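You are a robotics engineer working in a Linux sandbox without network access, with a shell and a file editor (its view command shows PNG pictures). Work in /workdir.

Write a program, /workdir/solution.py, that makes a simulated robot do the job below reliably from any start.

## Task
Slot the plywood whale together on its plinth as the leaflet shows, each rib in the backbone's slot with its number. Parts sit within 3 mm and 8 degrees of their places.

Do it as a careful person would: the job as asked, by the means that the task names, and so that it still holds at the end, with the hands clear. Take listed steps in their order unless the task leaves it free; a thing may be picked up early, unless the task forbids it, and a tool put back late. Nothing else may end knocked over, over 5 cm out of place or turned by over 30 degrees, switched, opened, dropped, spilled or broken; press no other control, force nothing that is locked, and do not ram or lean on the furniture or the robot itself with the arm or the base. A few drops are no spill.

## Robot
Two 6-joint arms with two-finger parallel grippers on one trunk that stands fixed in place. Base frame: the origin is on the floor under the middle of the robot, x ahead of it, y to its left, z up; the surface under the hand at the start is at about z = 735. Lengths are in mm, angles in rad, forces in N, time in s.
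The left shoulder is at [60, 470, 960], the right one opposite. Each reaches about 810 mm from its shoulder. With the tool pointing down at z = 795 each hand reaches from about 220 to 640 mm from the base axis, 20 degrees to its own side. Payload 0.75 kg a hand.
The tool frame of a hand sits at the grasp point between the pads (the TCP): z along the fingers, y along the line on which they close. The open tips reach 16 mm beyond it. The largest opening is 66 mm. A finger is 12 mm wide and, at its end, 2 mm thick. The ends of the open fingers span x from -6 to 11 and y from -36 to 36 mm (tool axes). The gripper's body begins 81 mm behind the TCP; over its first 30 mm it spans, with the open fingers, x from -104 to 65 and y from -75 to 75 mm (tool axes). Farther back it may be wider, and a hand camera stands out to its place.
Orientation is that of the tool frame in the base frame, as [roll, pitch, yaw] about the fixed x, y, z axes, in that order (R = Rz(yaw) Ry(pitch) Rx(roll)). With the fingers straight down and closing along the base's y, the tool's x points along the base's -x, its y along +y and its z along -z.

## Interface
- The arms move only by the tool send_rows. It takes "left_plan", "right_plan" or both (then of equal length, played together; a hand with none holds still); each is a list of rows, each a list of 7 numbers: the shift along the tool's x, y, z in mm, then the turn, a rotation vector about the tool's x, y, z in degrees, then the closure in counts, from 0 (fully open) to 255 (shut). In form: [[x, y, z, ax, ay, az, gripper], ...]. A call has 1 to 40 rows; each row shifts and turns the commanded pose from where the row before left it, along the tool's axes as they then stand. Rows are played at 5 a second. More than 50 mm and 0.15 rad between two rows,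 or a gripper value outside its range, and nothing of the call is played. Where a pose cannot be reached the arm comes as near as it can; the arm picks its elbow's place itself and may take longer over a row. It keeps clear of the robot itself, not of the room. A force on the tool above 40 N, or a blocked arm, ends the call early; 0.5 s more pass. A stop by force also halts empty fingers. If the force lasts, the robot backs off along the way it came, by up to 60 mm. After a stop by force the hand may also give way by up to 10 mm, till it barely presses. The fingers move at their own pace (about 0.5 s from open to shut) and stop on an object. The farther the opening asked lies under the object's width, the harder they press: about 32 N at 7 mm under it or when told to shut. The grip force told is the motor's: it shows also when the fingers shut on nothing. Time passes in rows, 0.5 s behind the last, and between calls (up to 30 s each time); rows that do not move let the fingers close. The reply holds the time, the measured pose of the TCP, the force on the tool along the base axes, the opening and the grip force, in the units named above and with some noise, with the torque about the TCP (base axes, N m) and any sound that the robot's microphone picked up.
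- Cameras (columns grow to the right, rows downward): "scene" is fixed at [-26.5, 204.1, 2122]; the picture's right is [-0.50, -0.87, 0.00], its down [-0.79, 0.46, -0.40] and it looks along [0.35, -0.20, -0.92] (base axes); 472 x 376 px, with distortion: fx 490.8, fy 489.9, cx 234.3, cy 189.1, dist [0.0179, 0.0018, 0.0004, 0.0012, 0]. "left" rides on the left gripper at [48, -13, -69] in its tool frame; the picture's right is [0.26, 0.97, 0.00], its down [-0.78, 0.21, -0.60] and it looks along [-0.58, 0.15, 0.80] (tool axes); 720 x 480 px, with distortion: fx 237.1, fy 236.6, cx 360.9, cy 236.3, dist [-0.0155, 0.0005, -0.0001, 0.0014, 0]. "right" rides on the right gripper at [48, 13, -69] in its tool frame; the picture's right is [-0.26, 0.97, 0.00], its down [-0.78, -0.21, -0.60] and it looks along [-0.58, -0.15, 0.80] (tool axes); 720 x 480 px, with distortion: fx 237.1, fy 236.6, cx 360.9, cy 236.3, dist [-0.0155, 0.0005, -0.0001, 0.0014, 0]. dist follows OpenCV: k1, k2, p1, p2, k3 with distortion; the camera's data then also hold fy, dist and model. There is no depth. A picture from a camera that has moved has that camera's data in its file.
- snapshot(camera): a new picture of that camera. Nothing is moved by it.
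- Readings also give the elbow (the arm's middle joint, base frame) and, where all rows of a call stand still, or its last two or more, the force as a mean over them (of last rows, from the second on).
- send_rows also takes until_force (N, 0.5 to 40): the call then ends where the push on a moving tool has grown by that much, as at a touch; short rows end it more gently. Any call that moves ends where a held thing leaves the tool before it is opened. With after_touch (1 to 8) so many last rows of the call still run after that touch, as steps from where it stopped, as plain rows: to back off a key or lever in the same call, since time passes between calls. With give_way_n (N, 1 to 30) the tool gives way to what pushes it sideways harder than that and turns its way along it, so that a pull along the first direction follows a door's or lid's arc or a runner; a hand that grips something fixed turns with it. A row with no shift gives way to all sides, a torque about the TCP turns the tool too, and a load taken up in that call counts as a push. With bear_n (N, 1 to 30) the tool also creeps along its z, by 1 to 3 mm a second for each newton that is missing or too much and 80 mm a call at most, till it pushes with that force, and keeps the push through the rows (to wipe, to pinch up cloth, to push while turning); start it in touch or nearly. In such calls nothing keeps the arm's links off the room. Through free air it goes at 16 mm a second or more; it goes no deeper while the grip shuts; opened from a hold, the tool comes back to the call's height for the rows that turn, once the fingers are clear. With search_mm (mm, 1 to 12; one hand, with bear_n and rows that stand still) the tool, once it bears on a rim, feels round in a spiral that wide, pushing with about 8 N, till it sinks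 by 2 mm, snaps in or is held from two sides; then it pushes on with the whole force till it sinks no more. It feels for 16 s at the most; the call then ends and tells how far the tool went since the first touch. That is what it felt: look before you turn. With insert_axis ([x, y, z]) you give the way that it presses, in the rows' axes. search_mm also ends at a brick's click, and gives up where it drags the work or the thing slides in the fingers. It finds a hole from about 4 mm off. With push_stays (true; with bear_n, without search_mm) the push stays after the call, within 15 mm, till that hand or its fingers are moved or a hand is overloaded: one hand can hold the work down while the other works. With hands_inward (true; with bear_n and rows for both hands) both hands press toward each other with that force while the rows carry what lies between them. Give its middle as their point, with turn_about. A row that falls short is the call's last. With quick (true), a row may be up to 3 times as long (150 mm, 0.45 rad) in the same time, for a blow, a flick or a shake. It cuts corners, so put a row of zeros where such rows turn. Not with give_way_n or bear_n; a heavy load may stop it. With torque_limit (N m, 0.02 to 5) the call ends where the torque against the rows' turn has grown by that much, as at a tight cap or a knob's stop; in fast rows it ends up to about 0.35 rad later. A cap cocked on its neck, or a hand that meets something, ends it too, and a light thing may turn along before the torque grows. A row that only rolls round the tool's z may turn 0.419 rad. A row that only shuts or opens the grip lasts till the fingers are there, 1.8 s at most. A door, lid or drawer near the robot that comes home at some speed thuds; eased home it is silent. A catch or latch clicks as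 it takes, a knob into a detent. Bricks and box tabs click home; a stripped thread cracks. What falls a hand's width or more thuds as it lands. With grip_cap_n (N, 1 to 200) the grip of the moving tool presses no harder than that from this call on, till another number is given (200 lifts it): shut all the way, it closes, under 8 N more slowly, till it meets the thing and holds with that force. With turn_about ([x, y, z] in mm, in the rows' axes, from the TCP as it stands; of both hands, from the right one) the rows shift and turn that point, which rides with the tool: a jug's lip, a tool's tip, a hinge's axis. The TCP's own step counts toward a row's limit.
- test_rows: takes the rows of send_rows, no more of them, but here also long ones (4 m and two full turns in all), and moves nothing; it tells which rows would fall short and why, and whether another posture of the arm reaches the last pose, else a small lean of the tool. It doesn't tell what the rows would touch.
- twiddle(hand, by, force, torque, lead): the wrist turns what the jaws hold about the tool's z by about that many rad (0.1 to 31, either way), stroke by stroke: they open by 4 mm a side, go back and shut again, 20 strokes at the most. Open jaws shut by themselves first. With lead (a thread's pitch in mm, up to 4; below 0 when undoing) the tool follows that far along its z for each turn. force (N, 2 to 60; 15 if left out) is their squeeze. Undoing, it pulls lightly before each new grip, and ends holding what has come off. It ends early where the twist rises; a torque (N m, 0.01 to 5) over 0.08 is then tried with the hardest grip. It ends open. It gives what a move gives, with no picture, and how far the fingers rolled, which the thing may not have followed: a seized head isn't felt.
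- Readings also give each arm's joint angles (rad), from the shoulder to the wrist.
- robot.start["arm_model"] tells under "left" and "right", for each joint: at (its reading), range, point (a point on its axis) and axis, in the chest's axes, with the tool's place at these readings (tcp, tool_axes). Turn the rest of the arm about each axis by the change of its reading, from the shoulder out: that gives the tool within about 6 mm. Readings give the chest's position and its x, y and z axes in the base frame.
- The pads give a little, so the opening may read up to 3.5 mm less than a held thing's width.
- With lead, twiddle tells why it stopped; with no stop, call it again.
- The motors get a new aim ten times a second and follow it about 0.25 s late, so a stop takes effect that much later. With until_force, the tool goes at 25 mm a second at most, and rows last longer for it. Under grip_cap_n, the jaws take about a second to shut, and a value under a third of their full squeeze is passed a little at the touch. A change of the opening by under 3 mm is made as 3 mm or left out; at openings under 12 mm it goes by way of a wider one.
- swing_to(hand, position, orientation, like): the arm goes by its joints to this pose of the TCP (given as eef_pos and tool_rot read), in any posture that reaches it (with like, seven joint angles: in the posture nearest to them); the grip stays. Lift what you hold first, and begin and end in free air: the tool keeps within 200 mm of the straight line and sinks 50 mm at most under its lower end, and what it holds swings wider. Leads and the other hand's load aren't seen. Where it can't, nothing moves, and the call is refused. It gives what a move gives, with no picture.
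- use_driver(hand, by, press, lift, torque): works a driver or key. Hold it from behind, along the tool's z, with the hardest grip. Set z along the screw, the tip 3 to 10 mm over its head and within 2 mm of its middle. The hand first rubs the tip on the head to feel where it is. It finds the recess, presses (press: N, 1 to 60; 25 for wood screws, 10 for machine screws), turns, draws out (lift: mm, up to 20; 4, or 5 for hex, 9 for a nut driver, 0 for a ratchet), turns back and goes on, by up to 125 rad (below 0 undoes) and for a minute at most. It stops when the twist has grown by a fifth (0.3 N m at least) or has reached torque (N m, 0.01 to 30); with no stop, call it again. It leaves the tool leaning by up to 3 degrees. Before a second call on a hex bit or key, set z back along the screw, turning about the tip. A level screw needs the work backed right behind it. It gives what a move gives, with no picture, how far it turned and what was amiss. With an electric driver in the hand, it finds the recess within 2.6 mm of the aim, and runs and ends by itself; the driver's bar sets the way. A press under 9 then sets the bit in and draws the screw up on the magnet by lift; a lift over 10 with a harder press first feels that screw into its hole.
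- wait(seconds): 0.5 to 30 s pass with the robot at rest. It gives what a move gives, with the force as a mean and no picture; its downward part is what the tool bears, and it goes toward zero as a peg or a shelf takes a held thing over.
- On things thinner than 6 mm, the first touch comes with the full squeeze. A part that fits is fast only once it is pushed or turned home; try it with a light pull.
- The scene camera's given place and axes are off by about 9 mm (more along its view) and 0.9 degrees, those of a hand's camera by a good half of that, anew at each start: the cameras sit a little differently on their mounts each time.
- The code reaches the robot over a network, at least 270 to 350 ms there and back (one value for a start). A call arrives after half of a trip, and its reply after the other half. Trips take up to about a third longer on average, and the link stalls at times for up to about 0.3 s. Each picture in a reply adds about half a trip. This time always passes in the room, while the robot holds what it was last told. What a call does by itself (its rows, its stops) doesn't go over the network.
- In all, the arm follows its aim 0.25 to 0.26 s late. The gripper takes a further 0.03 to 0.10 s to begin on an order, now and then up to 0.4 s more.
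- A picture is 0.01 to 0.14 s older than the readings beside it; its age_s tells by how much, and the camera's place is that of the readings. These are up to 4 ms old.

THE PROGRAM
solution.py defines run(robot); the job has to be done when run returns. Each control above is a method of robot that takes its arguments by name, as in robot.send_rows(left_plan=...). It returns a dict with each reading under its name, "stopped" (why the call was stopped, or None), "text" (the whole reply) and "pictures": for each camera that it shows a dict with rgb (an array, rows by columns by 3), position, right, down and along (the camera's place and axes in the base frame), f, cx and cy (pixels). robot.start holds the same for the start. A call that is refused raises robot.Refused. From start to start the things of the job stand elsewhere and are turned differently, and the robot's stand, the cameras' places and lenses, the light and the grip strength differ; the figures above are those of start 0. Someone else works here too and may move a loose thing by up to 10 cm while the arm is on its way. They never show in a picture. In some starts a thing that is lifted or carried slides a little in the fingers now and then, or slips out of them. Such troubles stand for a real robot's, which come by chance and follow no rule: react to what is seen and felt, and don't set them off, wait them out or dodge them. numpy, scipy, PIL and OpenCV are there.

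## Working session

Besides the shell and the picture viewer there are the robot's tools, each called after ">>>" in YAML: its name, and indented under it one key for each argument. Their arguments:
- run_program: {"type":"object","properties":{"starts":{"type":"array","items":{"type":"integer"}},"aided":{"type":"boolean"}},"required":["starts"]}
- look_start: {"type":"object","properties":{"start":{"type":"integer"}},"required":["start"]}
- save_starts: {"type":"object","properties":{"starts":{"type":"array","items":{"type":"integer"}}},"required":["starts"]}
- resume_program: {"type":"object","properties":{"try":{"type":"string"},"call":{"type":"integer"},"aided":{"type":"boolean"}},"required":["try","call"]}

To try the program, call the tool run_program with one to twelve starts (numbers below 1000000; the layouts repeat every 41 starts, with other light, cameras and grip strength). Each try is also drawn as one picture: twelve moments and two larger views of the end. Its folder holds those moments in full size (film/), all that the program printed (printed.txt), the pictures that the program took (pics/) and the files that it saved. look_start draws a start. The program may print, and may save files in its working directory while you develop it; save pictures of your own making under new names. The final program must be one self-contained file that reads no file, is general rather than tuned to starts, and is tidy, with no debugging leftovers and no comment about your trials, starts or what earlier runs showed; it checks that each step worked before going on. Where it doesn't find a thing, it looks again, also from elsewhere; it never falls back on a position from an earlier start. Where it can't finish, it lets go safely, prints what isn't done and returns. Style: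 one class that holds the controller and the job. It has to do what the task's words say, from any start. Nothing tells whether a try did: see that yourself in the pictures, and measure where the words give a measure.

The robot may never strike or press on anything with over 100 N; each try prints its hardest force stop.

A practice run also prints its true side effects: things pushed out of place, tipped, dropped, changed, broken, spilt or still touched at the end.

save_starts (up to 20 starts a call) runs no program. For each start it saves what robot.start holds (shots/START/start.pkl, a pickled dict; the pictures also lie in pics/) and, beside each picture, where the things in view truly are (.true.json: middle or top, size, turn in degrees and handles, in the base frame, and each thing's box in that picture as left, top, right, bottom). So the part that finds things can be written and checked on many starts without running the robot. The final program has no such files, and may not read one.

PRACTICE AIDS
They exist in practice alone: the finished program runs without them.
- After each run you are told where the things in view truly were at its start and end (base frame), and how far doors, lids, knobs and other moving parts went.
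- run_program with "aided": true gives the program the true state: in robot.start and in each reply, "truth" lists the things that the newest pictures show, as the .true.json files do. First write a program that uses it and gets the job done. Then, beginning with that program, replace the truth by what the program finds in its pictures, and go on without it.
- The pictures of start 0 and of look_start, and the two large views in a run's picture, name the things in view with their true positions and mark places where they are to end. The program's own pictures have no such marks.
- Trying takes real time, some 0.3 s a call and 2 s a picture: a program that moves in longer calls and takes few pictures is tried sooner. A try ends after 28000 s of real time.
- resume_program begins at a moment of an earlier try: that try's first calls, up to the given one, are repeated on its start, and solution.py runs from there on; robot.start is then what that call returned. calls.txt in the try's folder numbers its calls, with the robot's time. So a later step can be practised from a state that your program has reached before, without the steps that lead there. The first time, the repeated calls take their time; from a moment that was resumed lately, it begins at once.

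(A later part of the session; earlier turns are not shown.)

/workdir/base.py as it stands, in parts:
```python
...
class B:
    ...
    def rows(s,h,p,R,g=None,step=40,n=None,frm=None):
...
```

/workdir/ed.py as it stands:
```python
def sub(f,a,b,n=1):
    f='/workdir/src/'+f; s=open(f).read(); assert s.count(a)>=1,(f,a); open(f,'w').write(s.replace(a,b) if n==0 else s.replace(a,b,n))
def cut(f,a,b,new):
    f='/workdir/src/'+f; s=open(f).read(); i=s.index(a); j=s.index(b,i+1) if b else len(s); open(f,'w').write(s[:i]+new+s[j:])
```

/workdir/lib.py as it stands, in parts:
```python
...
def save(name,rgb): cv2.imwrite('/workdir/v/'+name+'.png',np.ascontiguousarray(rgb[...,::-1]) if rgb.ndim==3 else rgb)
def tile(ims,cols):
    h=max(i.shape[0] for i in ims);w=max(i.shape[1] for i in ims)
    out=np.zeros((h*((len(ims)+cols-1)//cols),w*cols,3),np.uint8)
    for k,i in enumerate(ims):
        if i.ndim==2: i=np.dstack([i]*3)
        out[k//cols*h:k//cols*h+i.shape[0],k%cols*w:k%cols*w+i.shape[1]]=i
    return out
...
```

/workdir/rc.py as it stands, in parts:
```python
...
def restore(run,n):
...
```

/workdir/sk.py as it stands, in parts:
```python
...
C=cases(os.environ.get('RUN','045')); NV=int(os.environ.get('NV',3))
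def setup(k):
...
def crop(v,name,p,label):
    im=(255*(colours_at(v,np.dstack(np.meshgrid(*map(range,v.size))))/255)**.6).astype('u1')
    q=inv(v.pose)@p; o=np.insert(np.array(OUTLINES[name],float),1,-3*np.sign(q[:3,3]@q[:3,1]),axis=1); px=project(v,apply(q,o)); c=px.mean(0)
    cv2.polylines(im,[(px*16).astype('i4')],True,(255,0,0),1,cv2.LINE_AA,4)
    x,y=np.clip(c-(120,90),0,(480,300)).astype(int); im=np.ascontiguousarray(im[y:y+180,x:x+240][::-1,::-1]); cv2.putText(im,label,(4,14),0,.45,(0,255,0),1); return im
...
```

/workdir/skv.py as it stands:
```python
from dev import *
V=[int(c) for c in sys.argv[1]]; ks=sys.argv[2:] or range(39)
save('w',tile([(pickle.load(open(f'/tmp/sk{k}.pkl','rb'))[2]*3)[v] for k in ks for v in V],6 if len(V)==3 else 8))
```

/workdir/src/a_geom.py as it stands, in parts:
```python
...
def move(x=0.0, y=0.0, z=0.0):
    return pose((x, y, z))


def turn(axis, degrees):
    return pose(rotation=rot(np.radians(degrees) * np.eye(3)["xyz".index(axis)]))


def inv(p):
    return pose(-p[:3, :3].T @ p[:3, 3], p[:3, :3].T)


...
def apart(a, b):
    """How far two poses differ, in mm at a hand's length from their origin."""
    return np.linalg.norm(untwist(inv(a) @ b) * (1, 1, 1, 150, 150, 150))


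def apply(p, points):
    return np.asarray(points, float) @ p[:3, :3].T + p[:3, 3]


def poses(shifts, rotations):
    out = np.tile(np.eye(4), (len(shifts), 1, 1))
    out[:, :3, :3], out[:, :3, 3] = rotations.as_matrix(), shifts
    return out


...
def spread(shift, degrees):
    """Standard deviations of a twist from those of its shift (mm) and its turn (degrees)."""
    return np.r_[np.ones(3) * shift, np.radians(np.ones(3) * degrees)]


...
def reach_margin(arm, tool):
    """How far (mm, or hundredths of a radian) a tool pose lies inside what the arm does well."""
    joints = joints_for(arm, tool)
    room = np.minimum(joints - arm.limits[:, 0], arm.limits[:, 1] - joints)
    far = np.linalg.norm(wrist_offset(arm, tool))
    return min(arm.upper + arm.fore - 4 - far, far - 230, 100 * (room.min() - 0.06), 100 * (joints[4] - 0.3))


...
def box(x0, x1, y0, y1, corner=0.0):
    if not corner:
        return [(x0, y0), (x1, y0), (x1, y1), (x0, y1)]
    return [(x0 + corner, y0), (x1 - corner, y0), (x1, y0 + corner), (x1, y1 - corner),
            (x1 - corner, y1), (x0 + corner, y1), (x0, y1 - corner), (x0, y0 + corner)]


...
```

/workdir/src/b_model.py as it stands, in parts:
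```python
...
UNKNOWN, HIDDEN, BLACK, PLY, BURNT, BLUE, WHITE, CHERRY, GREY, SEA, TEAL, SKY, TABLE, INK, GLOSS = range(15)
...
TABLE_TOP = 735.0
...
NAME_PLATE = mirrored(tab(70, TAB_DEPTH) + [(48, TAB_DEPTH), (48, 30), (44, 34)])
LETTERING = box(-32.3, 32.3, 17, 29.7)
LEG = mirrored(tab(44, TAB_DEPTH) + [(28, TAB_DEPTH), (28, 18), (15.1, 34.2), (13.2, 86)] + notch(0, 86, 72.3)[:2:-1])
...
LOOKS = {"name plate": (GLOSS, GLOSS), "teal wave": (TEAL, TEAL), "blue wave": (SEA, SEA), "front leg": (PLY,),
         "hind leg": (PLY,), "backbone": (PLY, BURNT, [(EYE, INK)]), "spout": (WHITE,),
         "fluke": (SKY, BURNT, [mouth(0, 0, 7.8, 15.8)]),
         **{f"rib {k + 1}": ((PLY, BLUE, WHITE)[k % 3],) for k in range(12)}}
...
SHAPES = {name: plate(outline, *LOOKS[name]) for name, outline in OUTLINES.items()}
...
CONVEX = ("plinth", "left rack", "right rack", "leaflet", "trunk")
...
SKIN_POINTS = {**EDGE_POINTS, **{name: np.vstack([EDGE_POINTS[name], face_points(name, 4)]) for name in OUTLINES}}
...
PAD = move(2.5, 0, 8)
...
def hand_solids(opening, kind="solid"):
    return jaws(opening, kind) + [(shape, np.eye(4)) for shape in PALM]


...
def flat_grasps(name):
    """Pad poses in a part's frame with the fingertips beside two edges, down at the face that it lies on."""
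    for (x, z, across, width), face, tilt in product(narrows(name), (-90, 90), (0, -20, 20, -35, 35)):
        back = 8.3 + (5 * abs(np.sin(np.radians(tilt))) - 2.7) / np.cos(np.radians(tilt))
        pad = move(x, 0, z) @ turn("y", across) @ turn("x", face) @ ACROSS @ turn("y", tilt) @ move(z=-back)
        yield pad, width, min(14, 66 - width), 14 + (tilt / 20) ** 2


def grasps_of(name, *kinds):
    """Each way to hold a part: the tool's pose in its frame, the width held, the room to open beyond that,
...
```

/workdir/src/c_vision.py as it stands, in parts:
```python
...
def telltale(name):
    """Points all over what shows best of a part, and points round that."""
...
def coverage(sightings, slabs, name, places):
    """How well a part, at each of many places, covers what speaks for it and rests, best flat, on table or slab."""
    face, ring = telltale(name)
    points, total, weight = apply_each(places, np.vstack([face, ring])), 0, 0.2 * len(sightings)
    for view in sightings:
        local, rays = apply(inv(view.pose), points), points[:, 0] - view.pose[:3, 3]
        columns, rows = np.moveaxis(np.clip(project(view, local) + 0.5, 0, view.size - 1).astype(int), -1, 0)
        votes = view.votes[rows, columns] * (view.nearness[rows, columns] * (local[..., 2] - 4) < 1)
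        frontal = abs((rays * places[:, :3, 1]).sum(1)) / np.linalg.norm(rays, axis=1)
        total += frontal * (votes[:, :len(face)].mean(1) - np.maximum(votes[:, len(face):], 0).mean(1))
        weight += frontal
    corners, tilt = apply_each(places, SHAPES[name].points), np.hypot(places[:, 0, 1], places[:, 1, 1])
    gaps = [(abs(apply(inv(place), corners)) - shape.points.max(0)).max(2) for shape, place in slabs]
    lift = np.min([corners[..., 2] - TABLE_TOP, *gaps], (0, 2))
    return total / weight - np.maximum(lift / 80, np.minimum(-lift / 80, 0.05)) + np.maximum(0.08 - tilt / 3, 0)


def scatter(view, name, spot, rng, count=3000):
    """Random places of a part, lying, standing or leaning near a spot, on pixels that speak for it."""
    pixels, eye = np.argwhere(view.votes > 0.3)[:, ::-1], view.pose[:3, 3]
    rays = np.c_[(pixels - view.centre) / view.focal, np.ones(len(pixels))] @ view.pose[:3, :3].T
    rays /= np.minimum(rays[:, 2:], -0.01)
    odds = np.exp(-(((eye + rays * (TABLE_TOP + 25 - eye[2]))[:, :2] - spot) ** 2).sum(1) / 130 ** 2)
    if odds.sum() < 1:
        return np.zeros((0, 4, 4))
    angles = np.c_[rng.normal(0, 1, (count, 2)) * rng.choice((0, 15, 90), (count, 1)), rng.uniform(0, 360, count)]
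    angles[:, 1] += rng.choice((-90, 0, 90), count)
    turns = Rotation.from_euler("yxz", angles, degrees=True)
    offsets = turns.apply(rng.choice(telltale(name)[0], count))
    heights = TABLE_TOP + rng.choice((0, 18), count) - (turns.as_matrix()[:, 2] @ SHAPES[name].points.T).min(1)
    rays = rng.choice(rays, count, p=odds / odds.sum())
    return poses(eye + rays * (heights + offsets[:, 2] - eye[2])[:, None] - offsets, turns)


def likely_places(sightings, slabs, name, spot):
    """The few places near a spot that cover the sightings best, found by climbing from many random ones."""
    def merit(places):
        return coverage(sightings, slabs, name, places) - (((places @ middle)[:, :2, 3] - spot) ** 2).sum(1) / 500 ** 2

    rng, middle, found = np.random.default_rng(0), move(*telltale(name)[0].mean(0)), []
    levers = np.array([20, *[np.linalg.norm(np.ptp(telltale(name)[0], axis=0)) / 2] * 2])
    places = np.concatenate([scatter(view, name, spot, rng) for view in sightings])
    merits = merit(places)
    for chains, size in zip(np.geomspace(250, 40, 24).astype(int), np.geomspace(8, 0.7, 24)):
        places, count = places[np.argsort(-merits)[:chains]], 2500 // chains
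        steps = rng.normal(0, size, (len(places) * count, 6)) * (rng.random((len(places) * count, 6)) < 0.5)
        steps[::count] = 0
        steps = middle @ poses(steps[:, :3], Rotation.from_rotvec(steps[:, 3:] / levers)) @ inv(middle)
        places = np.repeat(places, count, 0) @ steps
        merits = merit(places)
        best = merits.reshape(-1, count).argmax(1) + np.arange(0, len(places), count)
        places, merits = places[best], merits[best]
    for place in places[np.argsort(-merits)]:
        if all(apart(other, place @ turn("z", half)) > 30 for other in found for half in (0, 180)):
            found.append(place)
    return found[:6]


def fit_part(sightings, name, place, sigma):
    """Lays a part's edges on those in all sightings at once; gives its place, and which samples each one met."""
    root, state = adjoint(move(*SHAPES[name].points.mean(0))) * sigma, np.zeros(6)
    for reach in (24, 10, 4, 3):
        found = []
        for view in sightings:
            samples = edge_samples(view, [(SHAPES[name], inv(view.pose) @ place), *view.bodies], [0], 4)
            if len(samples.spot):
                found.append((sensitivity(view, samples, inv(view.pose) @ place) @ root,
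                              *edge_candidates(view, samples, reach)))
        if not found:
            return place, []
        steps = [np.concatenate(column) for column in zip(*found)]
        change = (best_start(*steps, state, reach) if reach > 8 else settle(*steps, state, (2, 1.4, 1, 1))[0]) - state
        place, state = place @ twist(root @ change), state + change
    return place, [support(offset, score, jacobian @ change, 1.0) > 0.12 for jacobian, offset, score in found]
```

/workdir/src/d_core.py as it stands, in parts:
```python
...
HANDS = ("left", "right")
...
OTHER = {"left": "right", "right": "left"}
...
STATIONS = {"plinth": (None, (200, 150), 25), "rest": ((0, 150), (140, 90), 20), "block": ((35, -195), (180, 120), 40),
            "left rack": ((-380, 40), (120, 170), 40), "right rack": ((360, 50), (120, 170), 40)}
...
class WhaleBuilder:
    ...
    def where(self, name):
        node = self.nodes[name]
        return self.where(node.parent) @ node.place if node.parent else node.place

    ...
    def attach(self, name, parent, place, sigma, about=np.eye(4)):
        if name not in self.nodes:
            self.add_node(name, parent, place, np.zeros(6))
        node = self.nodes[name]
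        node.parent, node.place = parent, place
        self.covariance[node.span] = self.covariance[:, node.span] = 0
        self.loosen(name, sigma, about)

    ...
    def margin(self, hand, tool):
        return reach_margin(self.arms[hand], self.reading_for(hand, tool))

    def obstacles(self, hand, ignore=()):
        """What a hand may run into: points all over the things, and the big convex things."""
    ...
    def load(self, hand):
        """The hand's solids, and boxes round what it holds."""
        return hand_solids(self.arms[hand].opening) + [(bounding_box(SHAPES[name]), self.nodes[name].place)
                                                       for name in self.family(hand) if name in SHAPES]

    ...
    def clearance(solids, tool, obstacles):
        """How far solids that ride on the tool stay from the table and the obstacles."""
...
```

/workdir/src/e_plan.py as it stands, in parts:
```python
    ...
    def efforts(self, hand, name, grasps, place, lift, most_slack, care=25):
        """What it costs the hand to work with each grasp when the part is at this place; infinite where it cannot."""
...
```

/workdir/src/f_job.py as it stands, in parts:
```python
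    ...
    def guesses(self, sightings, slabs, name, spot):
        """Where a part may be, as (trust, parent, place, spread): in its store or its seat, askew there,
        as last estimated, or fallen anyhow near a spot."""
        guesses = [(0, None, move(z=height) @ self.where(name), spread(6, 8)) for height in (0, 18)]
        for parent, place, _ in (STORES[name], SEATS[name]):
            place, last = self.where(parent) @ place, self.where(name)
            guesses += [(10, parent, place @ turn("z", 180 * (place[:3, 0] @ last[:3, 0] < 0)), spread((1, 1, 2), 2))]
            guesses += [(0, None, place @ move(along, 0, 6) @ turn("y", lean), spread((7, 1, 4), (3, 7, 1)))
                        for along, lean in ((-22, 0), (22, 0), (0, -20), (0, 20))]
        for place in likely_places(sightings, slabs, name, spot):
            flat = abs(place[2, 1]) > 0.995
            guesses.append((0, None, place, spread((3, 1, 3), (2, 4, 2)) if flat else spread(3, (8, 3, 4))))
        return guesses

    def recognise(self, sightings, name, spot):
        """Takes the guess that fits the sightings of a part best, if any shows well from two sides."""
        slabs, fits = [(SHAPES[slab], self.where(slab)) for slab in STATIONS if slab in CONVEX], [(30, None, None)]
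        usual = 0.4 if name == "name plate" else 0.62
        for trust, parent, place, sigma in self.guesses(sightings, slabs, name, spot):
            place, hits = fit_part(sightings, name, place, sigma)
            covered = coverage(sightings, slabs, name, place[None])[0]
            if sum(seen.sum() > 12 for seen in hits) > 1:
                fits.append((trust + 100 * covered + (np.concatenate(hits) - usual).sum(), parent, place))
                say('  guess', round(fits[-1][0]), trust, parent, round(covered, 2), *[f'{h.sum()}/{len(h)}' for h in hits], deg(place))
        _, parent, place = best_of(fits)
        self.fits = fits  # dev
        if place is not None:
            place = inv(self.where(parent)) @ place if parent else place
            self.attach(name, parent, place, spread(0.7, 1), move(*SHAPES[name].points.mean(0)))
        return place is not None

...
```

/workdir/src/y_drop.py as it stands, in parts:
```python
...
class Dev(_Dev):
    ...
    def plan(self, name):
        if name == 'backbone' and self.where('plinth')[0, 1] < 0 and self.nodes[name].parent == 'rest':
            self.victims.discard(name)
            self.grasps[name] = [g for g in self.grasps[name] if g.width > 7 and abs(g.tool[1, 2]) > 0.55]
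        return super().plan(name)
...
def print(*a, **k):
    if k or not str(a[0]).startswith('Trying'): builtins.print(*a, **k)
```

```bash
cd /workdir; python - <<'E'
from ed import *
cut('c_vision.py','def likely_places','def fit_part','''def likely_places(sightings, slabs, name, spot):
    """A few places near a spot that cover the sightings well, found by climbing from many random ones."""
    def ranked(places, crowding):
        """The places from the best down; each one loses for the better ones close by."""
        middles, crowd = (places @ middle)[:, :2, 3], Counter()
        merits = coverage(sightings, slabs, name, places) - ((middles - spot) ** 2).sum(1) / 500 ** 2
        for k in np.argsort(-merits):
            crowd[tuple(middles[k] // 70)] += crowding
            merits[k] -= crowd[tuple(middles[k] // 70)]
        return places[np.argsort(-merits)]

    rng, middle, found = np.random.default_rng(0), move(*telltale(name)[0].mean(0)), []
    levers = np.array([20, *[np.linalg.norm(np.ptp(telltale(name)[0], axis=0)) / 2] * 2])
    places = np.concatenate([scatter(view, name, spot, rng) for view in sightings])
    for chains, size in zip(np.geomspace(250, 50, 24).astype(int), np.geomspace(8, 0.7, 24)):
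        count = 2500 // chains
        places = np.repeat(ranked(places, 1 / chains)[:chains], count, 0)
        steps = rng.normal(0, size, (len(places), 6)) * (rng.random((len(places), 6)) < 0.5)
        steps[::count] = 0
        places = places @ middle @ poses(steps[:, :3], Rotation.from_rotvec(steps[:, 3:] / levers)) @ inv(middle)
        best = coverage(sightings, slabs, name, places).reshape(-1, count).argmax(1)
        places = places[best + np.arange(0, len(places), count)]
    for place in ranked(places, 0.02):
        if all(apart(other, place @ turn("z", half)) > 30 for other in found for half in (0, 180)):
            found.append(place)
    return found[:10]


''')
E
export OMP_NUM_THREADS=1; cat > t.py <<'E'
from sk import *
b,vs,name,tr=setup(33); slabs=[(SHAPES[s],b.where(s)) for s in STATIONS if s in CONVEX]; spot=apply(vs[0].where[name],SHAPES[name].points.mean(0))[:2]
G=b.guesses(vs,slabs,name,spot); ims=[]
for g in G[2:7]+G[12:]:
    p,h=fit_part(vs,name,g[2],g[3]); print(deg(g[2]),deg(p),[f'{x.sum()}/{len(x)}' for x in h],coverage(vs,slabs,name,np.array([g[2],p])))
for g in G[5:7]: ims+=[crop(v,name,g[2],'') for v in vs]
save('w',tile(ims,3))
E
python t.py; python sk.py 0 13 | tail -1
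```

```text
[606.59 355.55 739.     0.     0.   -88.38] [605.7  356.38 738.32   0.39   1.07 -88.27] ['8/74', '6/61', '0/64'] [-0.22 -0.2 ]
[605.97 377.54 745.     0.     0.   -88.38] [605.86 372.42 741.82   4.03   3.46 -88.06] ['4/74', '5/71', '5/71'] [-0.43 -0.39]
[607.21 333.56 745.     0.     0.   -88.38] [607.25 342.63 746.93   5.83   5.41 -88.14] ['1/72', '5/68', '28/75'] [-0.26 -0.22]
[606.59 355.55 745.   -15.41 -15.85 -87.4 ] [606.06 356.85 741.68 -15.18 -15.49 -87.34] ['5/73', '3/56', '2/62'] [-0.39 -0.35]
[606.59 355.55 745.    15.41  15.85 -87.4 ] [607.75 353.68 740.7   15.19  12.73 -88.11] ['2/88', '7/54', '34/67'] [-0.15 -0.11]
[ 766.48  459.01  738.51   -2.39 -126.13  126.83] [ 767.27  460.46  737.78   -1.37 -124.92  126.72] ['23/50', '41/85', '35/53'] [0.55 0.51]
[ 761.84  543.    740.69   -7.33 -126.28  122.82] [ 757.51  547.87  740.99    2.66  127.94 -123.51] ['22/39', '41/111', '55/77'] [0.54 0.46]
[771.11 444.91 738.54  87.88 -13.28 -11.74] [771.2  445.35 738.05  86.72  -7.34  -7.03] ['14/47', '19/66', '32/52'] [0.45 0.37]
[752.64 448.1  738.12  84.39  35.99  36.7 ] [749.02 446.28 738.65  86.    36.69  35.65] ['17/45', '14/62', '15/44'] [0.48 0.32]
[ 772.56  406.76  738.01   14.7  -119.84 -119.81] [ 772.58  406.99  738.03   13.28 -120.72 -121.22] ['26/47', '41/92', '38/60'] [0.53 0.51]
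[830.41 377.52 737.71 -64.67 -75.93  75.9 ] [836.21 384.72 736.99 -62.97 -75.48  77.54] ['15/37', '24/64', '23/47'] [0.46 0.15]
[755.75 417.96 739.03 -87.58  28.16 -28.38] [752.42 419.09 739.19 -85.84  34.62 -30.45] ['13/33', '11/76', '16/47'] [0.48 0.4 ]
[575.62 361.02 830.12 115.96  95.84   8.48] [575.42 366.66 825.27 112.96 100.7    7.14] ['21/41', '32/65', '22/73'] [0.26 0.01]
[749.86 359.68 738.39  61.82  78.12  77.26] [754.41 363.02 738.89  63.05  78.51  77.88] ['18/49', '16/44', '16/34'] [0.42 0.3 ]
[763.38 531.26 738.52  86.85 -12.59 -15.56] [764.21 531.8  737.06  86.2   -9.64 -19.62] ['18/38', '18/103', '31/70'] [0.46 0.37]
13 rib 12 True None 86 38 [ 425. -366.  755.] 90.0 [([346.0, -439.0, 754.0], 90)] 9 s
```

View /workdir/v/w.png

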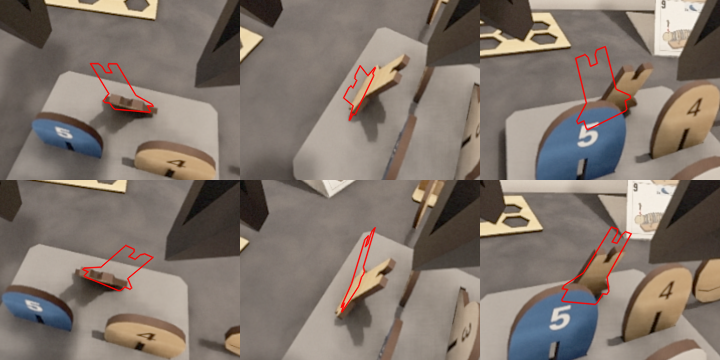

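```bash
cd /workdir; python - <<'E'
from ed import *
cut('f_job.py','            guesses += [(0, None, place @ move(along','        for place in likely','''            guesses += [(0, None, place @ move(along, 0, 6), spread((7, 1, 4), (3, 7, 1))) for along in (-22, 0, 22)]
            guesses += [(0, None, place @ move(z=11) @ turn("x", lean), spread(4, (8, 4, 3))) for lean in (-20, 20)]
''')
sub('f_job.py','[(30, None, None)]','[(25, None, None)]')
sub('f_job.py','if sum(seen.sum() > 12 for seen in hits) > 1:','if sum(seen.sum() > 12 for seen in hits) > 1 and np.concatenate(hits).mean() > usual:')
E
export OMP_NUM_THREADS=1; (python sk.py 0 >/tmp/a0 & python sk.py 1 >/tmp/a1; wait); sort -n /tmp/a0 /tmp/a1 | cut -c1-60 | paste - -; python skv.py 2
cat > skp.py <<'E'
"""plans for found poses"""
from sk import *
GR={}
def builder(k):
    run,name,ns,tr=C[k]; b,v=restore(run,ns[-1]); b.missing=set()
    for m,nd in b.nodes.items():
        if m in SHAPES: nd.place=inv(v.where[nd.parent])@v.where[m] if nd.parent else v.where[m]
    p,parent,_=pickle.load(open(f'/tmp/sk{k}.pkl','rb')); b.attach(name,parent,inv(b.where(parent))@p if parent else p,spread(1,1))
    if name not in GR: GR[name]=list(grasps_of(name,face_grasps,edge_grasps)),list(grasps_of(name,flat_grasps))
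    b.grasps,b.flat_grasps={name:GR[name][0]},{name:GR[name][1]}
    return b,name
if __name__=='__main__':
  for k in map(int,sys.argv[2:]) if sys.argv[2:] else range(int(sys.argv[1]),len(C),2):
    t=time.time(); b,name=builder(k); gs=b.grasps[name]+b.flat_grasps[name]
    n=[np.isfinite(b.efforts(h,name,gs,b.where(name),25,16)).sum() for h in HANDS]
    try: ch,tu=b.plan(name); s=f'{b.plan_cost:.1f} '+' '.join(f'{h[0]}{g.width:.0f}' for h,g,_ in ch)
    except Trouble as e: s='NONE'
    print(k,name,*n,s,round(time.time()-t),'s')
E
(python skp.py 0 >/tmp/a0 & python skp.py 1 >/tmp/a1; wait); sort -n /tmp/a0 /tmp/a1 | paste - -
```

```text
0 teal wave True None 85 -99 [ 374. -237.  756.] 85.0 [([376	1 hind leg True None 126 -99 [ 620. -255.  748.] 101.0 [([62
2 rib 3 True None 169 -99 [546. 212. 780.] 14.0 [([551.0, 21	3 rib 9 True None 107 -99 [ 444. -199.  763.] 68.0 [([448.0,
4 name plate True None 105 50 [ 305. -403.  739.] 89.0 [([29	5 rib 4 True None 177 -99 [543. 328. 754.] 90.0 [([541.0, 32
6 rib 8 True right rack 103 -99 [ 565. -338.  772.] 0.0 [] 7	7 rib 11 True None 119 -99 [ 437. -273.  739.] 93.0 [] 8 s
8 spout True None 149 -99 [405. 446. 755.] 91.0 [] 8 s	9 name plate True None 69 61 [ 340. -431.  767.] 52.0 [([345
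10 front leg True None 166 -99 [551. 278. 792.] 0.0 [] 7 s	11 rib 1 True None 116 -99 [310. 354. 754.] 90.0 [([309.0, 3
12 rib 3 True left rack 126 -99 [456. 365. 777.] 0.0 [] 10 s	13 rib 12 True None 86 38 [ 425. -366.  755.] 90.0 [([346.0,
14 name plate True None 100 81 [ 396. -144.  771.] 1.0 [] 9 	15 teal wave True None 104 -99 [ 418. -129.  758.] 90.0 [([4
16 front leg True None 143 -99 [455. 224. 740.] 90.0 [([458.	17 hind leg True None 157 -99 [ 516. -210.  739.] 91.0 [([42
18 backbone True None 288 -99 [602.  -7. 742.] 95.0 [([428.0	19 name plate True None 39 19 [ 327. -165.  752.] 176.0 [([3
20 teal wave True right rack 64 -99 [ 344. -332.  762.] 1.0 	21 blue wave True None 111 -99 [249. 431. 755.] 89.0 [([258.
22 backbone True None 286 -99 [472. 116. 738.] 90.0 [] 11 s	23 teal wave True None 84 -99 [ 448. -358.  755.] 90.0 [([45
24 hind leg True None 143 66 [ 626. -167.  738.] 89.0 [([627	25 teal wave True None 45 -99 [ 364. -397.  774.] 0.0 [] 8 s
26 rib 2 True left rack 109 -99 [508. 225. 775.] 0.0 [] 8 s	27 rib 8 True None 47 35 [ 459. -300.  776.] 99.0 [([464.0, 
28 rib 10 True None 109 -99 [ 366. -457.  754.] 90.0 [([370.	29 hind leg True None 153 -99 [ 614. -292.  754.] 90.0 [([61
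30 name plate True None 98 35 [ 421. -138.  771.] 0.0 [] 7 s	31 teal wave False None  -99 [ 412. -356.  759.] 0.0 [([391.
32 blue wave True None 32 -99 [408. 262. 776.] 1.0 [] 10 s	33 front leg True None 63 -99 [591. 356. 786.] 23.0 [([596.0
34 name plate True None 122 52 [ 278. -377.  740.] 90.0 [([2	35 blue wave True None 41 -99 [409. 220. 774.] 1.0 [] 9 s
36 rib 6 True None 55 -99 [499. 354. 784.] 20.0 [([498.0, 35	37 rib 7 True None 114 -99 [ 552. -479.  771.] 54.0 [([553.0
38 rib 12 True None 104 74 [ 450. -230.  739.] 92.0 [] 9 s	
0 teal wave 0 13 30.5 r26 l6 4 s	1 hind leg 0 4 26.1 r30 l6 3 s
2 rib 3 62 0 17.9 l6 r6 4 s	3 rib 9 0 23 30.6 r45 l6 5 s
4 name plate 0 0 NONE 2 s	5 rib 4 4 0 30.3 l64 r6 4 s
6 rib 8 0 155 6.4 r6 5 s	7 rib 11 0 0 NONE 3 s
8 spout 6 0 38.6 l23 r6 l6 16 s	9 name plate 0 111 6.2 r6 5 s
10 front leg 161 0 2.4 l6 5 s	11 rib 1 2 0 40.8 l52 r6 l6 18 s
12 rib 3 184 0 4.2 l6 4 s	13 rib 12 0 4 48.1 r32 l6 r32 16 s
14 name plate 40 198 5.1 r6 5 s	15 teal wave 1 28 34.7 r26 l6 9 s
16 front leg 2 0 31.7 l30 r27 3 s	17 hind leg 0 3 32.0 r30 l27 3 s
18 backbone 0 0 NONE 2 s	19 name plate 13 58 23.8 r6 l6 4 s
20 teal wave 0 131 6.3 r6 7 s	21 blue wave 8 0 35.3 l26 r6 5 s
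22 backbone 0 0 NONE 3 s	23 teal wave 0 30 34.5 r26 l6 8 s
24 hind leg 0 0 NONE 2 s	25 teal wave 0 271 4.6 r6 7 s
26 rib 2 152 0 5.0 l6 5 s	27 rib 8 0 18 35.0 r6 l6 r6 28 s
28 rib 10 0 3 44.6 r40 l6 r6 18 s	29 hind leg 0 0 NONE 3 s
30 name plate 25 192 5.4 r6 5 s	31 teal wave 0 78 9.6 r6 6 s
32 blue wave 58 0 5.7 l6 6 s	33 front leg 62 0 2.8 l6 5 s
34 name plate 0 17 30.8 r34 l6 2 s	35 blue wave 142 0 6.3 l6 6 s
36 rib 6 168 0 6.1 l6 6 s	37 rib 7 0 22 11.5 r55 5 s
38 rib 12 0 1 54.7 r32 l6 r6 14 s	
```

```bash
cd /workdir; python - <<'E'
from ed import *
sub('c_vision.py','rng, count=3000','rng, count=8000')
sub('c_vision.py','''    face, ring = telltale(name)
''','''    if len(places) > 3000:
        return np.concatenate([coverage(sightings, slabs, name, some) for some in np.array_split(places, 10)])
    face, ring = telltale(name)
''')
E
export OMP_NUM_THREADS=1; cat > t.py <<'E'
from sk import *
for k in map(int,sys.argv[1:]):
  b,vs,name,tr=setup(k); slabs=[(SHAPES[s],b.where(s)) for s in STATIONS if s in CONVEX]; spot=apply(vs[0].where[name],SHAPES[name].points.mean(0))[:2]
  G=b.guesses(vs,slabs,name,spot); ims=[]
  for g in G[14:19]:
    p,h=fit_part(vs,name,g[2],g[3]); print(deg(g[2]).round(),deg(p).round(),[f'{x.sum()}/{len(x)}' for x in h],coverage(vs,slabs,name,np.array([g[2],p])))
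E
python t.py 9 31 4 34 19
```

```text
[ 374. -428.  773.  -83. -108.   56.] [ 374. -431.  770.  -80. -110.   54.] ['19/58', '16/57', '20/60'] [0.71 0.5 ]
[ 367. -425.  784.   79.  -99.  -24.] [ 367. -426.  783.   75.  -93.  -28.] ['18/50', '12/70', '15/60'] [0.58 0.51]
[ 327. -435.  766.   35.   66.   65.] [ 327. -438.  762.   32.   68.   70.] ['42/50', '31/69', '20/45'] [0.58 0.42]
[ 376. -427.  769.  -79.  -97.   64.] [ 376. -430.  765.  -75. -102.   62.] ['20/58', '17/59', '20/60'] [0.71 0.47]
[ 339. -420.  742.  -51.   25.  -97.] [ 337. -420.  742.  -54.   27.  -99.] ['17/20', '7/17', '27/35'] [0.5  0.47]
[ 412. -358.  756.  -76.  -59.   57.] [ 412. -359.  755.  -75.  -58.   58.] ['68/91', '16/90', '86/104'] [0.78 0.74]
[ 406. -355.  771. -115.  -92.   30.] [ 407. -359.  766. -111.  -90.   28.] ['29/46', '5/34', '21/50'] [0.58 0.47]
[ 386. -340.  755.   73.   62.   62.] [ 389. -334.  755.   74.   60.   60.] ['17/80', '5/83', '19/96'] [0.48 0.38]
[ 418. -318.  748.   88.   26.   18.] [ 417. -321.  748.   88.   29.   21.] ['5/40', '0/40', '0/37'] [0.17 0.11]
[ 388. -344.  759.   91.   80.   52.] [ 385. -344.  758.   90.   77.   54.] ['10/56', '2/41', '9/54'] [0.46 0.39]
[ 274. -406.  738.   64.   77.   77.] [ 286. -406.  738.   63.   77.   77.] ['26/50', '33/62', '16/47'] [ 0.74 -0.72]
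[ 320. -398.  741.  -66.  -77.   79.] [ 320. -400.  740.  -66.  -77.   77.] ['54/66', '45/67', '21/48'] [0.74 0.72]
[ 433. -328.  763.  -55.   62. -111.] [ 433. -329.  761.  -54.   61. -111.] ['2/20', '8/44', '5/31'] [0.36 0.29]
[ 425. -336.  786.   51.   72.  -11.] [ 424. -337.  784.   49.   71.   -7.] ['6/13', '0/8', '6/29'] [0.28 0.26]
[ 433. -331.  763.  -47.   52. -121.] [ 433. -331.  763.  -50.   51. -120.] ['6/31', '4/35', '6/29'] [0.33 0.29]
[ 309. -376.  740.  -70.  -68.   65.] [ 301. -378.  739.  -71.  -67.   66.] ['25/45', '9/49', '10/71'] [ 0.81 -0.16]
[ 263. -376.  741.   74.   65.   67.] [ 262. -376.  739.   71.   67.   67.] ['11/43', '48/57', '53/70'] [0.8  0.75]
[ 459. -364.  772.   39.   53.   15.] [ 458. -365.  770.   41.   52.   16.] ['3/28', '1/8', '0/10'] [0.24 0.18]
[ 476. -349.  758.  -48.   62. -126.] [ 476. -351.  757.  -50.   63. -125.] ['2/45', '4/35', '1/7'] [0.2  0.16]
[ 506. -382.  752.    3.   27.  162.] [ 507. -378.  753.    2.   16.  166.] ['5/29', '4/26', '4/28'] [0.14 0.09]
[ 345. -163.  728.   43.  -46.  -81.] [ 347. -164.  725.   35.  -34.  -87.] ['29/41', '22/36', '21/38'] [ 0.56 -0.54]
[ 307. -161.  753.  -98.   97.  -59.] [ 313. -161.  759. -106.  107.  -49.] ['32/53', '9/43', '3/21'] [0.55 0.01]
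[ 318. -164.  717.  -18.   10.  -90.] [ 317. -164.  711.  -12.    5.  -93.] ['24/57', '18/24', '17/23'] [ 0.55 -0.6 ]
[ 367. -283.  756.   89.   -2.  133.] [ 361. -282.  752.   87.  -10.  134.] ['6/10', '10/27', '8/35'] [ 0.27 -0.16]
[ 375. -258.  785.   68.   78.  -36.] [ 375. -256.  786.   66.   78.  -38.] ['9/44', '2/13', '14/49'] [0.22 0.15]
```

```bash
cd /workdir; python - <<'E'
from ed import *
sub('c_vision.py','''    lift = np.min([corners[..., 2] - TABLE_TOP, *gaps], (0, 2))
    return total / weight - np.maximum(lift / 80, np.minimum(-lift / 80, 0.05)) + np.maximum(0.08 - tilt / 3, 0)
''','''    lift = np.min([corners[..., 2] - TABLE_TOP, *np.maximum(gaps, -3)], (0, 2))
    return total / weight - abs(lift) / 50 + np.maximum(0.12 - tilt / 3, 0)
''')
sub('b_model.py','box(-32.3, 32.3, 17, 29.7)','box(-33.5, 33.5, 15.5, 31.2)')
E
export OMP_NUM_THREADS=1; (python sk.py 0 >/tmp/a0 & python sk.py 1 >/tmp/a1; wait); sort -n /tmp/a0 /tmp/a1 | cut -c1-60 | paste - -; python skv.py 2
```

```text
0 teal wave True None 98 -99 [ 374. -237.  756.] 84.0 [([376	1 hind leg True None 130 -99 [ 620. -255.  748.] 101.0 [([62
2 rib 3 True None 168 -99 [546. 212. 780.] 14.0 [([551.0, 21	3 rib 9 True None 106 56 [ 445. -199.  763.] 69.0 [([448.0, 
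4 name plate True None 112 22 [ 305. -403.  739.] 90.0 [([29	5 rib 4 True None 181 -99 [543. 328. 755.] 90.0 [([541.0, 32
6 rib 8 True right rack 102 -99 [ 565. -338.  772.] 0.0 [] 8	7 rib 11 True None 120 -99 [ 437. -273.  739.] 93.0 [] 9 s
8 spout True None 153 -99 [405. 446. 755.] 91.0 [] 10 s	9 name plate True None 95 62 [ 348. -437.  755.] 86.0 [([345
10 front leg True None 166 -99 [551. 278. 792.] 0.0 [] 9 s	11 rib 1 True None 117 -99 [310. 354. 754.] 90.0 [([309.0, 3
12 rib 3 True left rack 125 -99 [456. 365. 777.] 0.0 [] 9 s	13 rib 12 True None 89 40 [ 424. -366.  756.] 89.0 [([346.0,
14 name plate True None 96 72 [ 396. -144.  771.] 1.0 [] 9 s	15 teal wave True None 104 -99 [ 418. -129.  759.] 89.0 [([4
16 front leg True None 149 -99 [455. 224. 739.] 90.0 [([458.	17 hind leg True None 162 -99 [ 516. -210.  739.] 91.0 [([42
18 backbone True None 288 -99 [602.  -7. 742.] 95.0 [([428.0	19 name plate True None 26 14 [ 322. -163.  748.] 144.0 [([3
20 teal wave True right rack 63 28 [ 344. -332.  762.] 1.0 [	21 blue wave True None 117 -99 [249. 431. 755.] 90.0 [([258.
22 backbone True None 286 15 [472. 116. 738.] 90.0 [] 15 s	23 teal wave True None 87 -99 [ 448. -357.  754.] 91.0 [([45
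24 hind leg True None 133 -99 [ 626. -167.  738.] 89.0 [([62	25 teal wave True None 44 -99 [ 364. -397.  774.] 0.0 [] 11 
26 rib 2 True left rack 108 -99 [508. 225. 775.] 0.0 [] 9 s	27 rib 8 True None 44 29 [ 459. -300.  775.] 99.0 [([464.0, 
28 rib 10 True None 114 -99 [ 366. -457.  754.] 90.0 [([370.	29 hind leg True None 156 -99 [ 614. -293.  754.] 90.0 [([61
30 name plate True None 95 27 [ 421. -138.  771.] 0.0 [] 10 	31 teal wave False None  -99 [ 412. -356.  759.] 0.0 [([391.
32 blue wave True None 32 -99 [408. 262. 776.] 0.0 [] 10 s	33 front leg True None 62 -99 [591. 356. 786.] 23.0 [([596.0
34 name plate True None 120 22 [ 278. -376.  739.] 90.0 [([2	35 blue wave True None 39 -99 [409. 220. 774.] 1.0 [] 9 s
36 rib 6 True None 53 -99 [499. 354. 784.] 20.0 [([498.0, 35	37 rib 7 True None 111 57 [ 552. -479.  771.] 54.0 [([553.0,
38 rib 12 True None 104 104 [ 450. -230.  739.] 91.0 [] 10 s	
```

```bash
cd /workdir; python - <<'E'
from ed import *
sub('f_job.py','usual = 0.4 if name == "name plate" else 0.62','usual = {GLOSS: 0.4, TEAL: 0.5, SEA: 0.5}.get(LOOKS[name][0], 0.62)')
E
grep -H "slipped\|not to be found" runs/0{2,3,4}*/printed.txt | sed 's/runs.//; s/.printed.txt//' | grep -v ^045 | uniq -c | head -40; ls runs | cut -c1-3 | uniq -c | tr '\n' ' '
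```

```text
      2 029_start12:Trying again: the name plate is not to be found
      5 030_start12:Trying again: the spout is not to be found
      1 032_start43:Trying again: the backbone is not to be found
      5 032_start47:Trying again: the name plate is not to be found
      7 033_start85:Trying again: the rest is not to be found
      4 034_start87:Trying again: the teal wave is not to be found
      3 035_start47:Trying again: the name plate is not to be found
      5 035_start50:Trying again: the spout is not to be found
      5 035_start55:Trying again: the rib 9 is not to be found
      2 035_start56:Trying again: the rib 5 is not to be found
      1 036_start128:Trying again: the plinth is not to be found
      1 036_start128:Trying again: the rest is not to be found
      1 036_start128:Trying again: the plinth is not to be found
      1 036_start96:Trying again: the plinth is not to be found
      7 039_start24:Trying again: the plinth is not to be found
      5 039_start27:Trying again: the backbone is not to be found
      1 002       1 003       1 005       3 006       1 007       1 008       2 009       1 010       2 011       1 012       3 013       2 014       2 015       1 016       1 017       3 018       6 019       3 020       2 021       1 022       1 023       2 024       6 025       1 026       6 027       1 028       6 029       8 030      12 031       6 032      10 033       8 034       8 035      12 036      12 037      12 038      11 039       1 040       5 041       1 043       4 044      10 045 
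```

```bash
cd /workdir; for r in 025 027 029 030 031 036 037 038 039 044; do grep -H "TROUBLE" runs/${r}_*/log.txt 2>/dev/null | sed 's/runs.//; s/.log.txt:!! TROUBLE//; s/ Trouble//' | uniq -c | cut -c4-120; done | head -60; grep -H "Trying" runs/039*/printed.txt | uniq -c | cut -c1-140
```

```text
   2 025_start12 in set_in the teal wave does not go into its seat
   1 025_start12 in advance the right arm stopped short
   1 025_start2 in grip the fingers do not get to the blue wave
   1 025_start2 in set_in the rib 4 does not go into its seat
   1 025_start2 in grip the fingers do not get to the fluke
   1 025_start2 in set_in the fluke does not go into its seat
   1 025_start2 in travel the right arm stopped short
   3 025_start3 in grip the fingers do not get to the blue wave
   1 025_start4 in set_in the teal wave does not go into its seat
   2 025_start4 in grip the fingers do not get to the teal wave
   2 025_start7 in grip the fingers do not get to the name plate
   1 025_start7 in set_in the name plate does not go into its seat
   2 025_start8 in grip the fingers do not get to the backbone
   1 025_start8 in grip the fingers do not get to the rib 3
   3 025_start8 in set_in Lost the backbone is not where it was
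   1 027_start12 in back_off the right arm stopped short
   2 027_start12 in grip Lost the rib 7 is not where it was
   1 027_start4 in grip the fingers do not get to the rib 4
   1 027_start7 in travel the right arm stopped short
   1 027_start7 in grip Lost the rib 8 is not where it was
   1 027_start7 in grip the fingers do not get to the rib 8
   1 027_start8 in grip the fingers have missed the fluke
   1 027_start8 in grip the fingers do not get to the fluke
   1 027_start8 in install no hand can bring the fluke to its seat
   1 029_start12 in set_in the name plate does not go into its seat
   1 029_start12 in grip the fingers have missed the name plate
   1 029_start12 in grip the name plate is not where it was
   1 029_start12 in find_part the name plate is not to be found
   1 029_start12 in travel the right arm stopped short: stopped in row 14 (right hand): the held thing left the tool;
   1 029_start12 in find_part the name plate is not to be found
   3 029_start17 in set_in the name plate does not go into its seat
   1 029_start17 in grip the fingers do not get to the teal wave
   1 029_start17 in set_in the teal wave does not go into its seat
   1 029_start17 in grip the teal wave is not where it was
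   1 029_start17 in grip the fingers do not get to the hind leg
   1 029_start17 in grip the fingers have missed the rib 8
   1 029_start17 in grip the fingers have missed the rib 10
   6 029_start17 in grip the fingers do not get to the rib 12
   6 029_start3 in set_in the backbone does not go into its seat
   7 029_start7 in travel the right arm stopped short: out of reach
   1 030_start12 in steady the backbone is not where it was
   5 030_start12 in find_part the spout is not to be found
   1 031_start6 in inspect the rib 4 is not where it was
   1 036_start128 in locate the plinth is not to be found
   1 036_start128 in locate the rest is not to be found
   1 036_start128 in locate the plinth is not to be found
   1 036_start96 in locate the plinth is not to be found
   1 036_start96 in grip the teal wave is not where it was
   1 038_start206 in set_in the name plate does not go into its seat
   1 038_start219 in grip the teal wave is not where it was
   2 044_start24 in grip the name plate is not where it was
   1 044_start24 in grip the teal wave is not where it was
   1 044_start24 in travel the left arm stopped short: stopped in row 4 (left hand): the held thing left the tool; th
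   1 044_start24 in advance the left arm stopped short: out of reach
   1 044_start24 in back_off the left arm stopped short: out of reach
   1 044_start24 in travel the left arm stopped short: out of reach
   3 044_start24 in travel the left hand finds no free way
   5 044_start65 in steady the rib 8 is not where it was
      2 runs/039_start20/printed.txt:Trying again: the right arm stopped short: out of reach
      1 runs/039_start23/printed.txt:Trying again: the left arm stopped short: out of reach
      7 runs/039_start24/printed.txt:Trying again: the plinth is not to be found
      1 runs/039_start27/printed.txt:Trying again: the right arm stopped short: stopped in row 7 (right hand): the held thing left the tool;
      5 runs/039_start27/printed.txt:Trying again: the backbone is not to be found
      1 runs/039_start29/printed.txt:Trying again: the right camera does not show its fingers as it should
      1 runs/039_start30/printed.txt:Trying again: the fingers do not get to the front leg
```

```bash
cd /workdir; export OMP_NUM_THREADS=1; cat > t.py <<'E'
from skp import *
for k in map(int,sys.argv[1:]):
  b,name=builder(k); print('==',k,name); rows=[]
  for hand in HANDS:
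    for g in b.flat_grasps[name]:
        tool=b.where(name)@g.tool
        if tool[2,2]>-.2 or reach_margin(b.arms[hand],tool)<-30: continue
        reach=min(b.margin(hand,move(z=z)@tool) for z in (0,25)); sol=hand_solids(g.width+min(g.slack,16)); t=tool@move(z=-2.5)
        rooms={m:b.clearance(sol,t,(apply(b.where(m),SKIN_POINTS[m]),[(SHAPES[m],b.where(m))] if m in CONVEX else [])) for m in b.nodes if m in SHAPES and m!=name}
        m=min(rooms,key=rooms.get); r2=b.clearance(hand_solids(g.width+6),t,b.obstacles(hand,[name,OTHER[hand]]))
        rows.append((min(reach,rooms[m]),hand,(g.tool@PAD)[:3,3].round(),round(g.cost),round(reach),m,round(rooms[m],1),round(r2,1)))
  for r in sorted(rows,key=lambda r:-r[0])[:6]: print(*r[1:])
E
python t.py 4 7 22 24 29 18
```

```text
== 4 name plate
right [-5. -7. 17.] 17 45 right rack -1.1 -3.0
right [-2. -7. 17.] 15 25 right rack -1.2 -1.9
right [-2. -7. 17.] 15 26 right rack -1.4 -2.1
right [24. -7. 17.] 15 35 right rack -1.5 1.9
right [-5. -7. 17.] 17 18 right rack -1.5 -1.7
right [24. -7. 17.] 15 35 right rack -1.6 2.0
== 7 rib 11
right [ 0. -7. 20.] 15 42 right rack -1.4 -1.2
right [ 0. -7. 20.] 15 44 right rack -1.6 -0.4
right [ 0. -7. 18.] 17 30 right rack -1.7 -1.3
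right [ 0. -7. 18.] 17 28 rib 12 -4.4 -1.2
right [-0. -7. 28.] 17 39 backbone -8.0 -8.0
right [-0. -7. 28.] 17 39 backbone -9.7 -9.7
== 22 backbone
left [-66.  -7.  17.] 15 39 plinth -0.6 1.3
left [-66.  -7.  17.] 15 39 rest -0.7 1.1
left [-69.  -7.  17.] 17 36 plinth -1.2 1.0
left [-64.  -6.  17.] 14 33 plinth -1.7 1.2
left [-64.  -6.  17.] 14 32 plinth -1.7 1.1
left [-110.   -7.   17.] 15 24 rest -2.0 -2.0
== 24 hind leg
right [ 0. -7. 43.] 15 -25 leaflet -25.1 -21.7
right [ 0. -7. 43.] 15 -25 leaflet -28.2 -24.9
right [ 0. -7. 71.] 17 -28 leaflet -24.5 -23.0
right [ 0. -7. 74.] 15 -26 leaflet -29.0 -29.0
right [ 0. -7. 71.] 17 -29 leaflet -28.9 -25.5
right [ 0. -7. 40.] 17 -29 leaflet -23.9 -23.1
== 29 hind leg
right [-0. -7. 47.] 15 33 rib 7 -0.5 -0.4
right [-0. -7. 47.] 15 35 rib 9 -2.9 -2.0
right [ 0. -6. 76.] 14 22 rib 9 -4.1 -1.0
right [ 0. -6. 76.] 14 24 rib 11 -5.4 -3.4
right [-0. -7. 78.] 15 33 rib 11 -5.7 -4.0
right [-0. -7. 81.] 17 7 rib 11 -5.8 -4.3
== 18 backbone
left [-117.   -7.   17.] 17 -20 leaflet -25.8 -25.8
left [-117.   -7.   17.] 17 -28 leaflet -24.8 -24.8
left [-69.  -7.  17.] 17 -28 leaflet -28.3 -28.3
```

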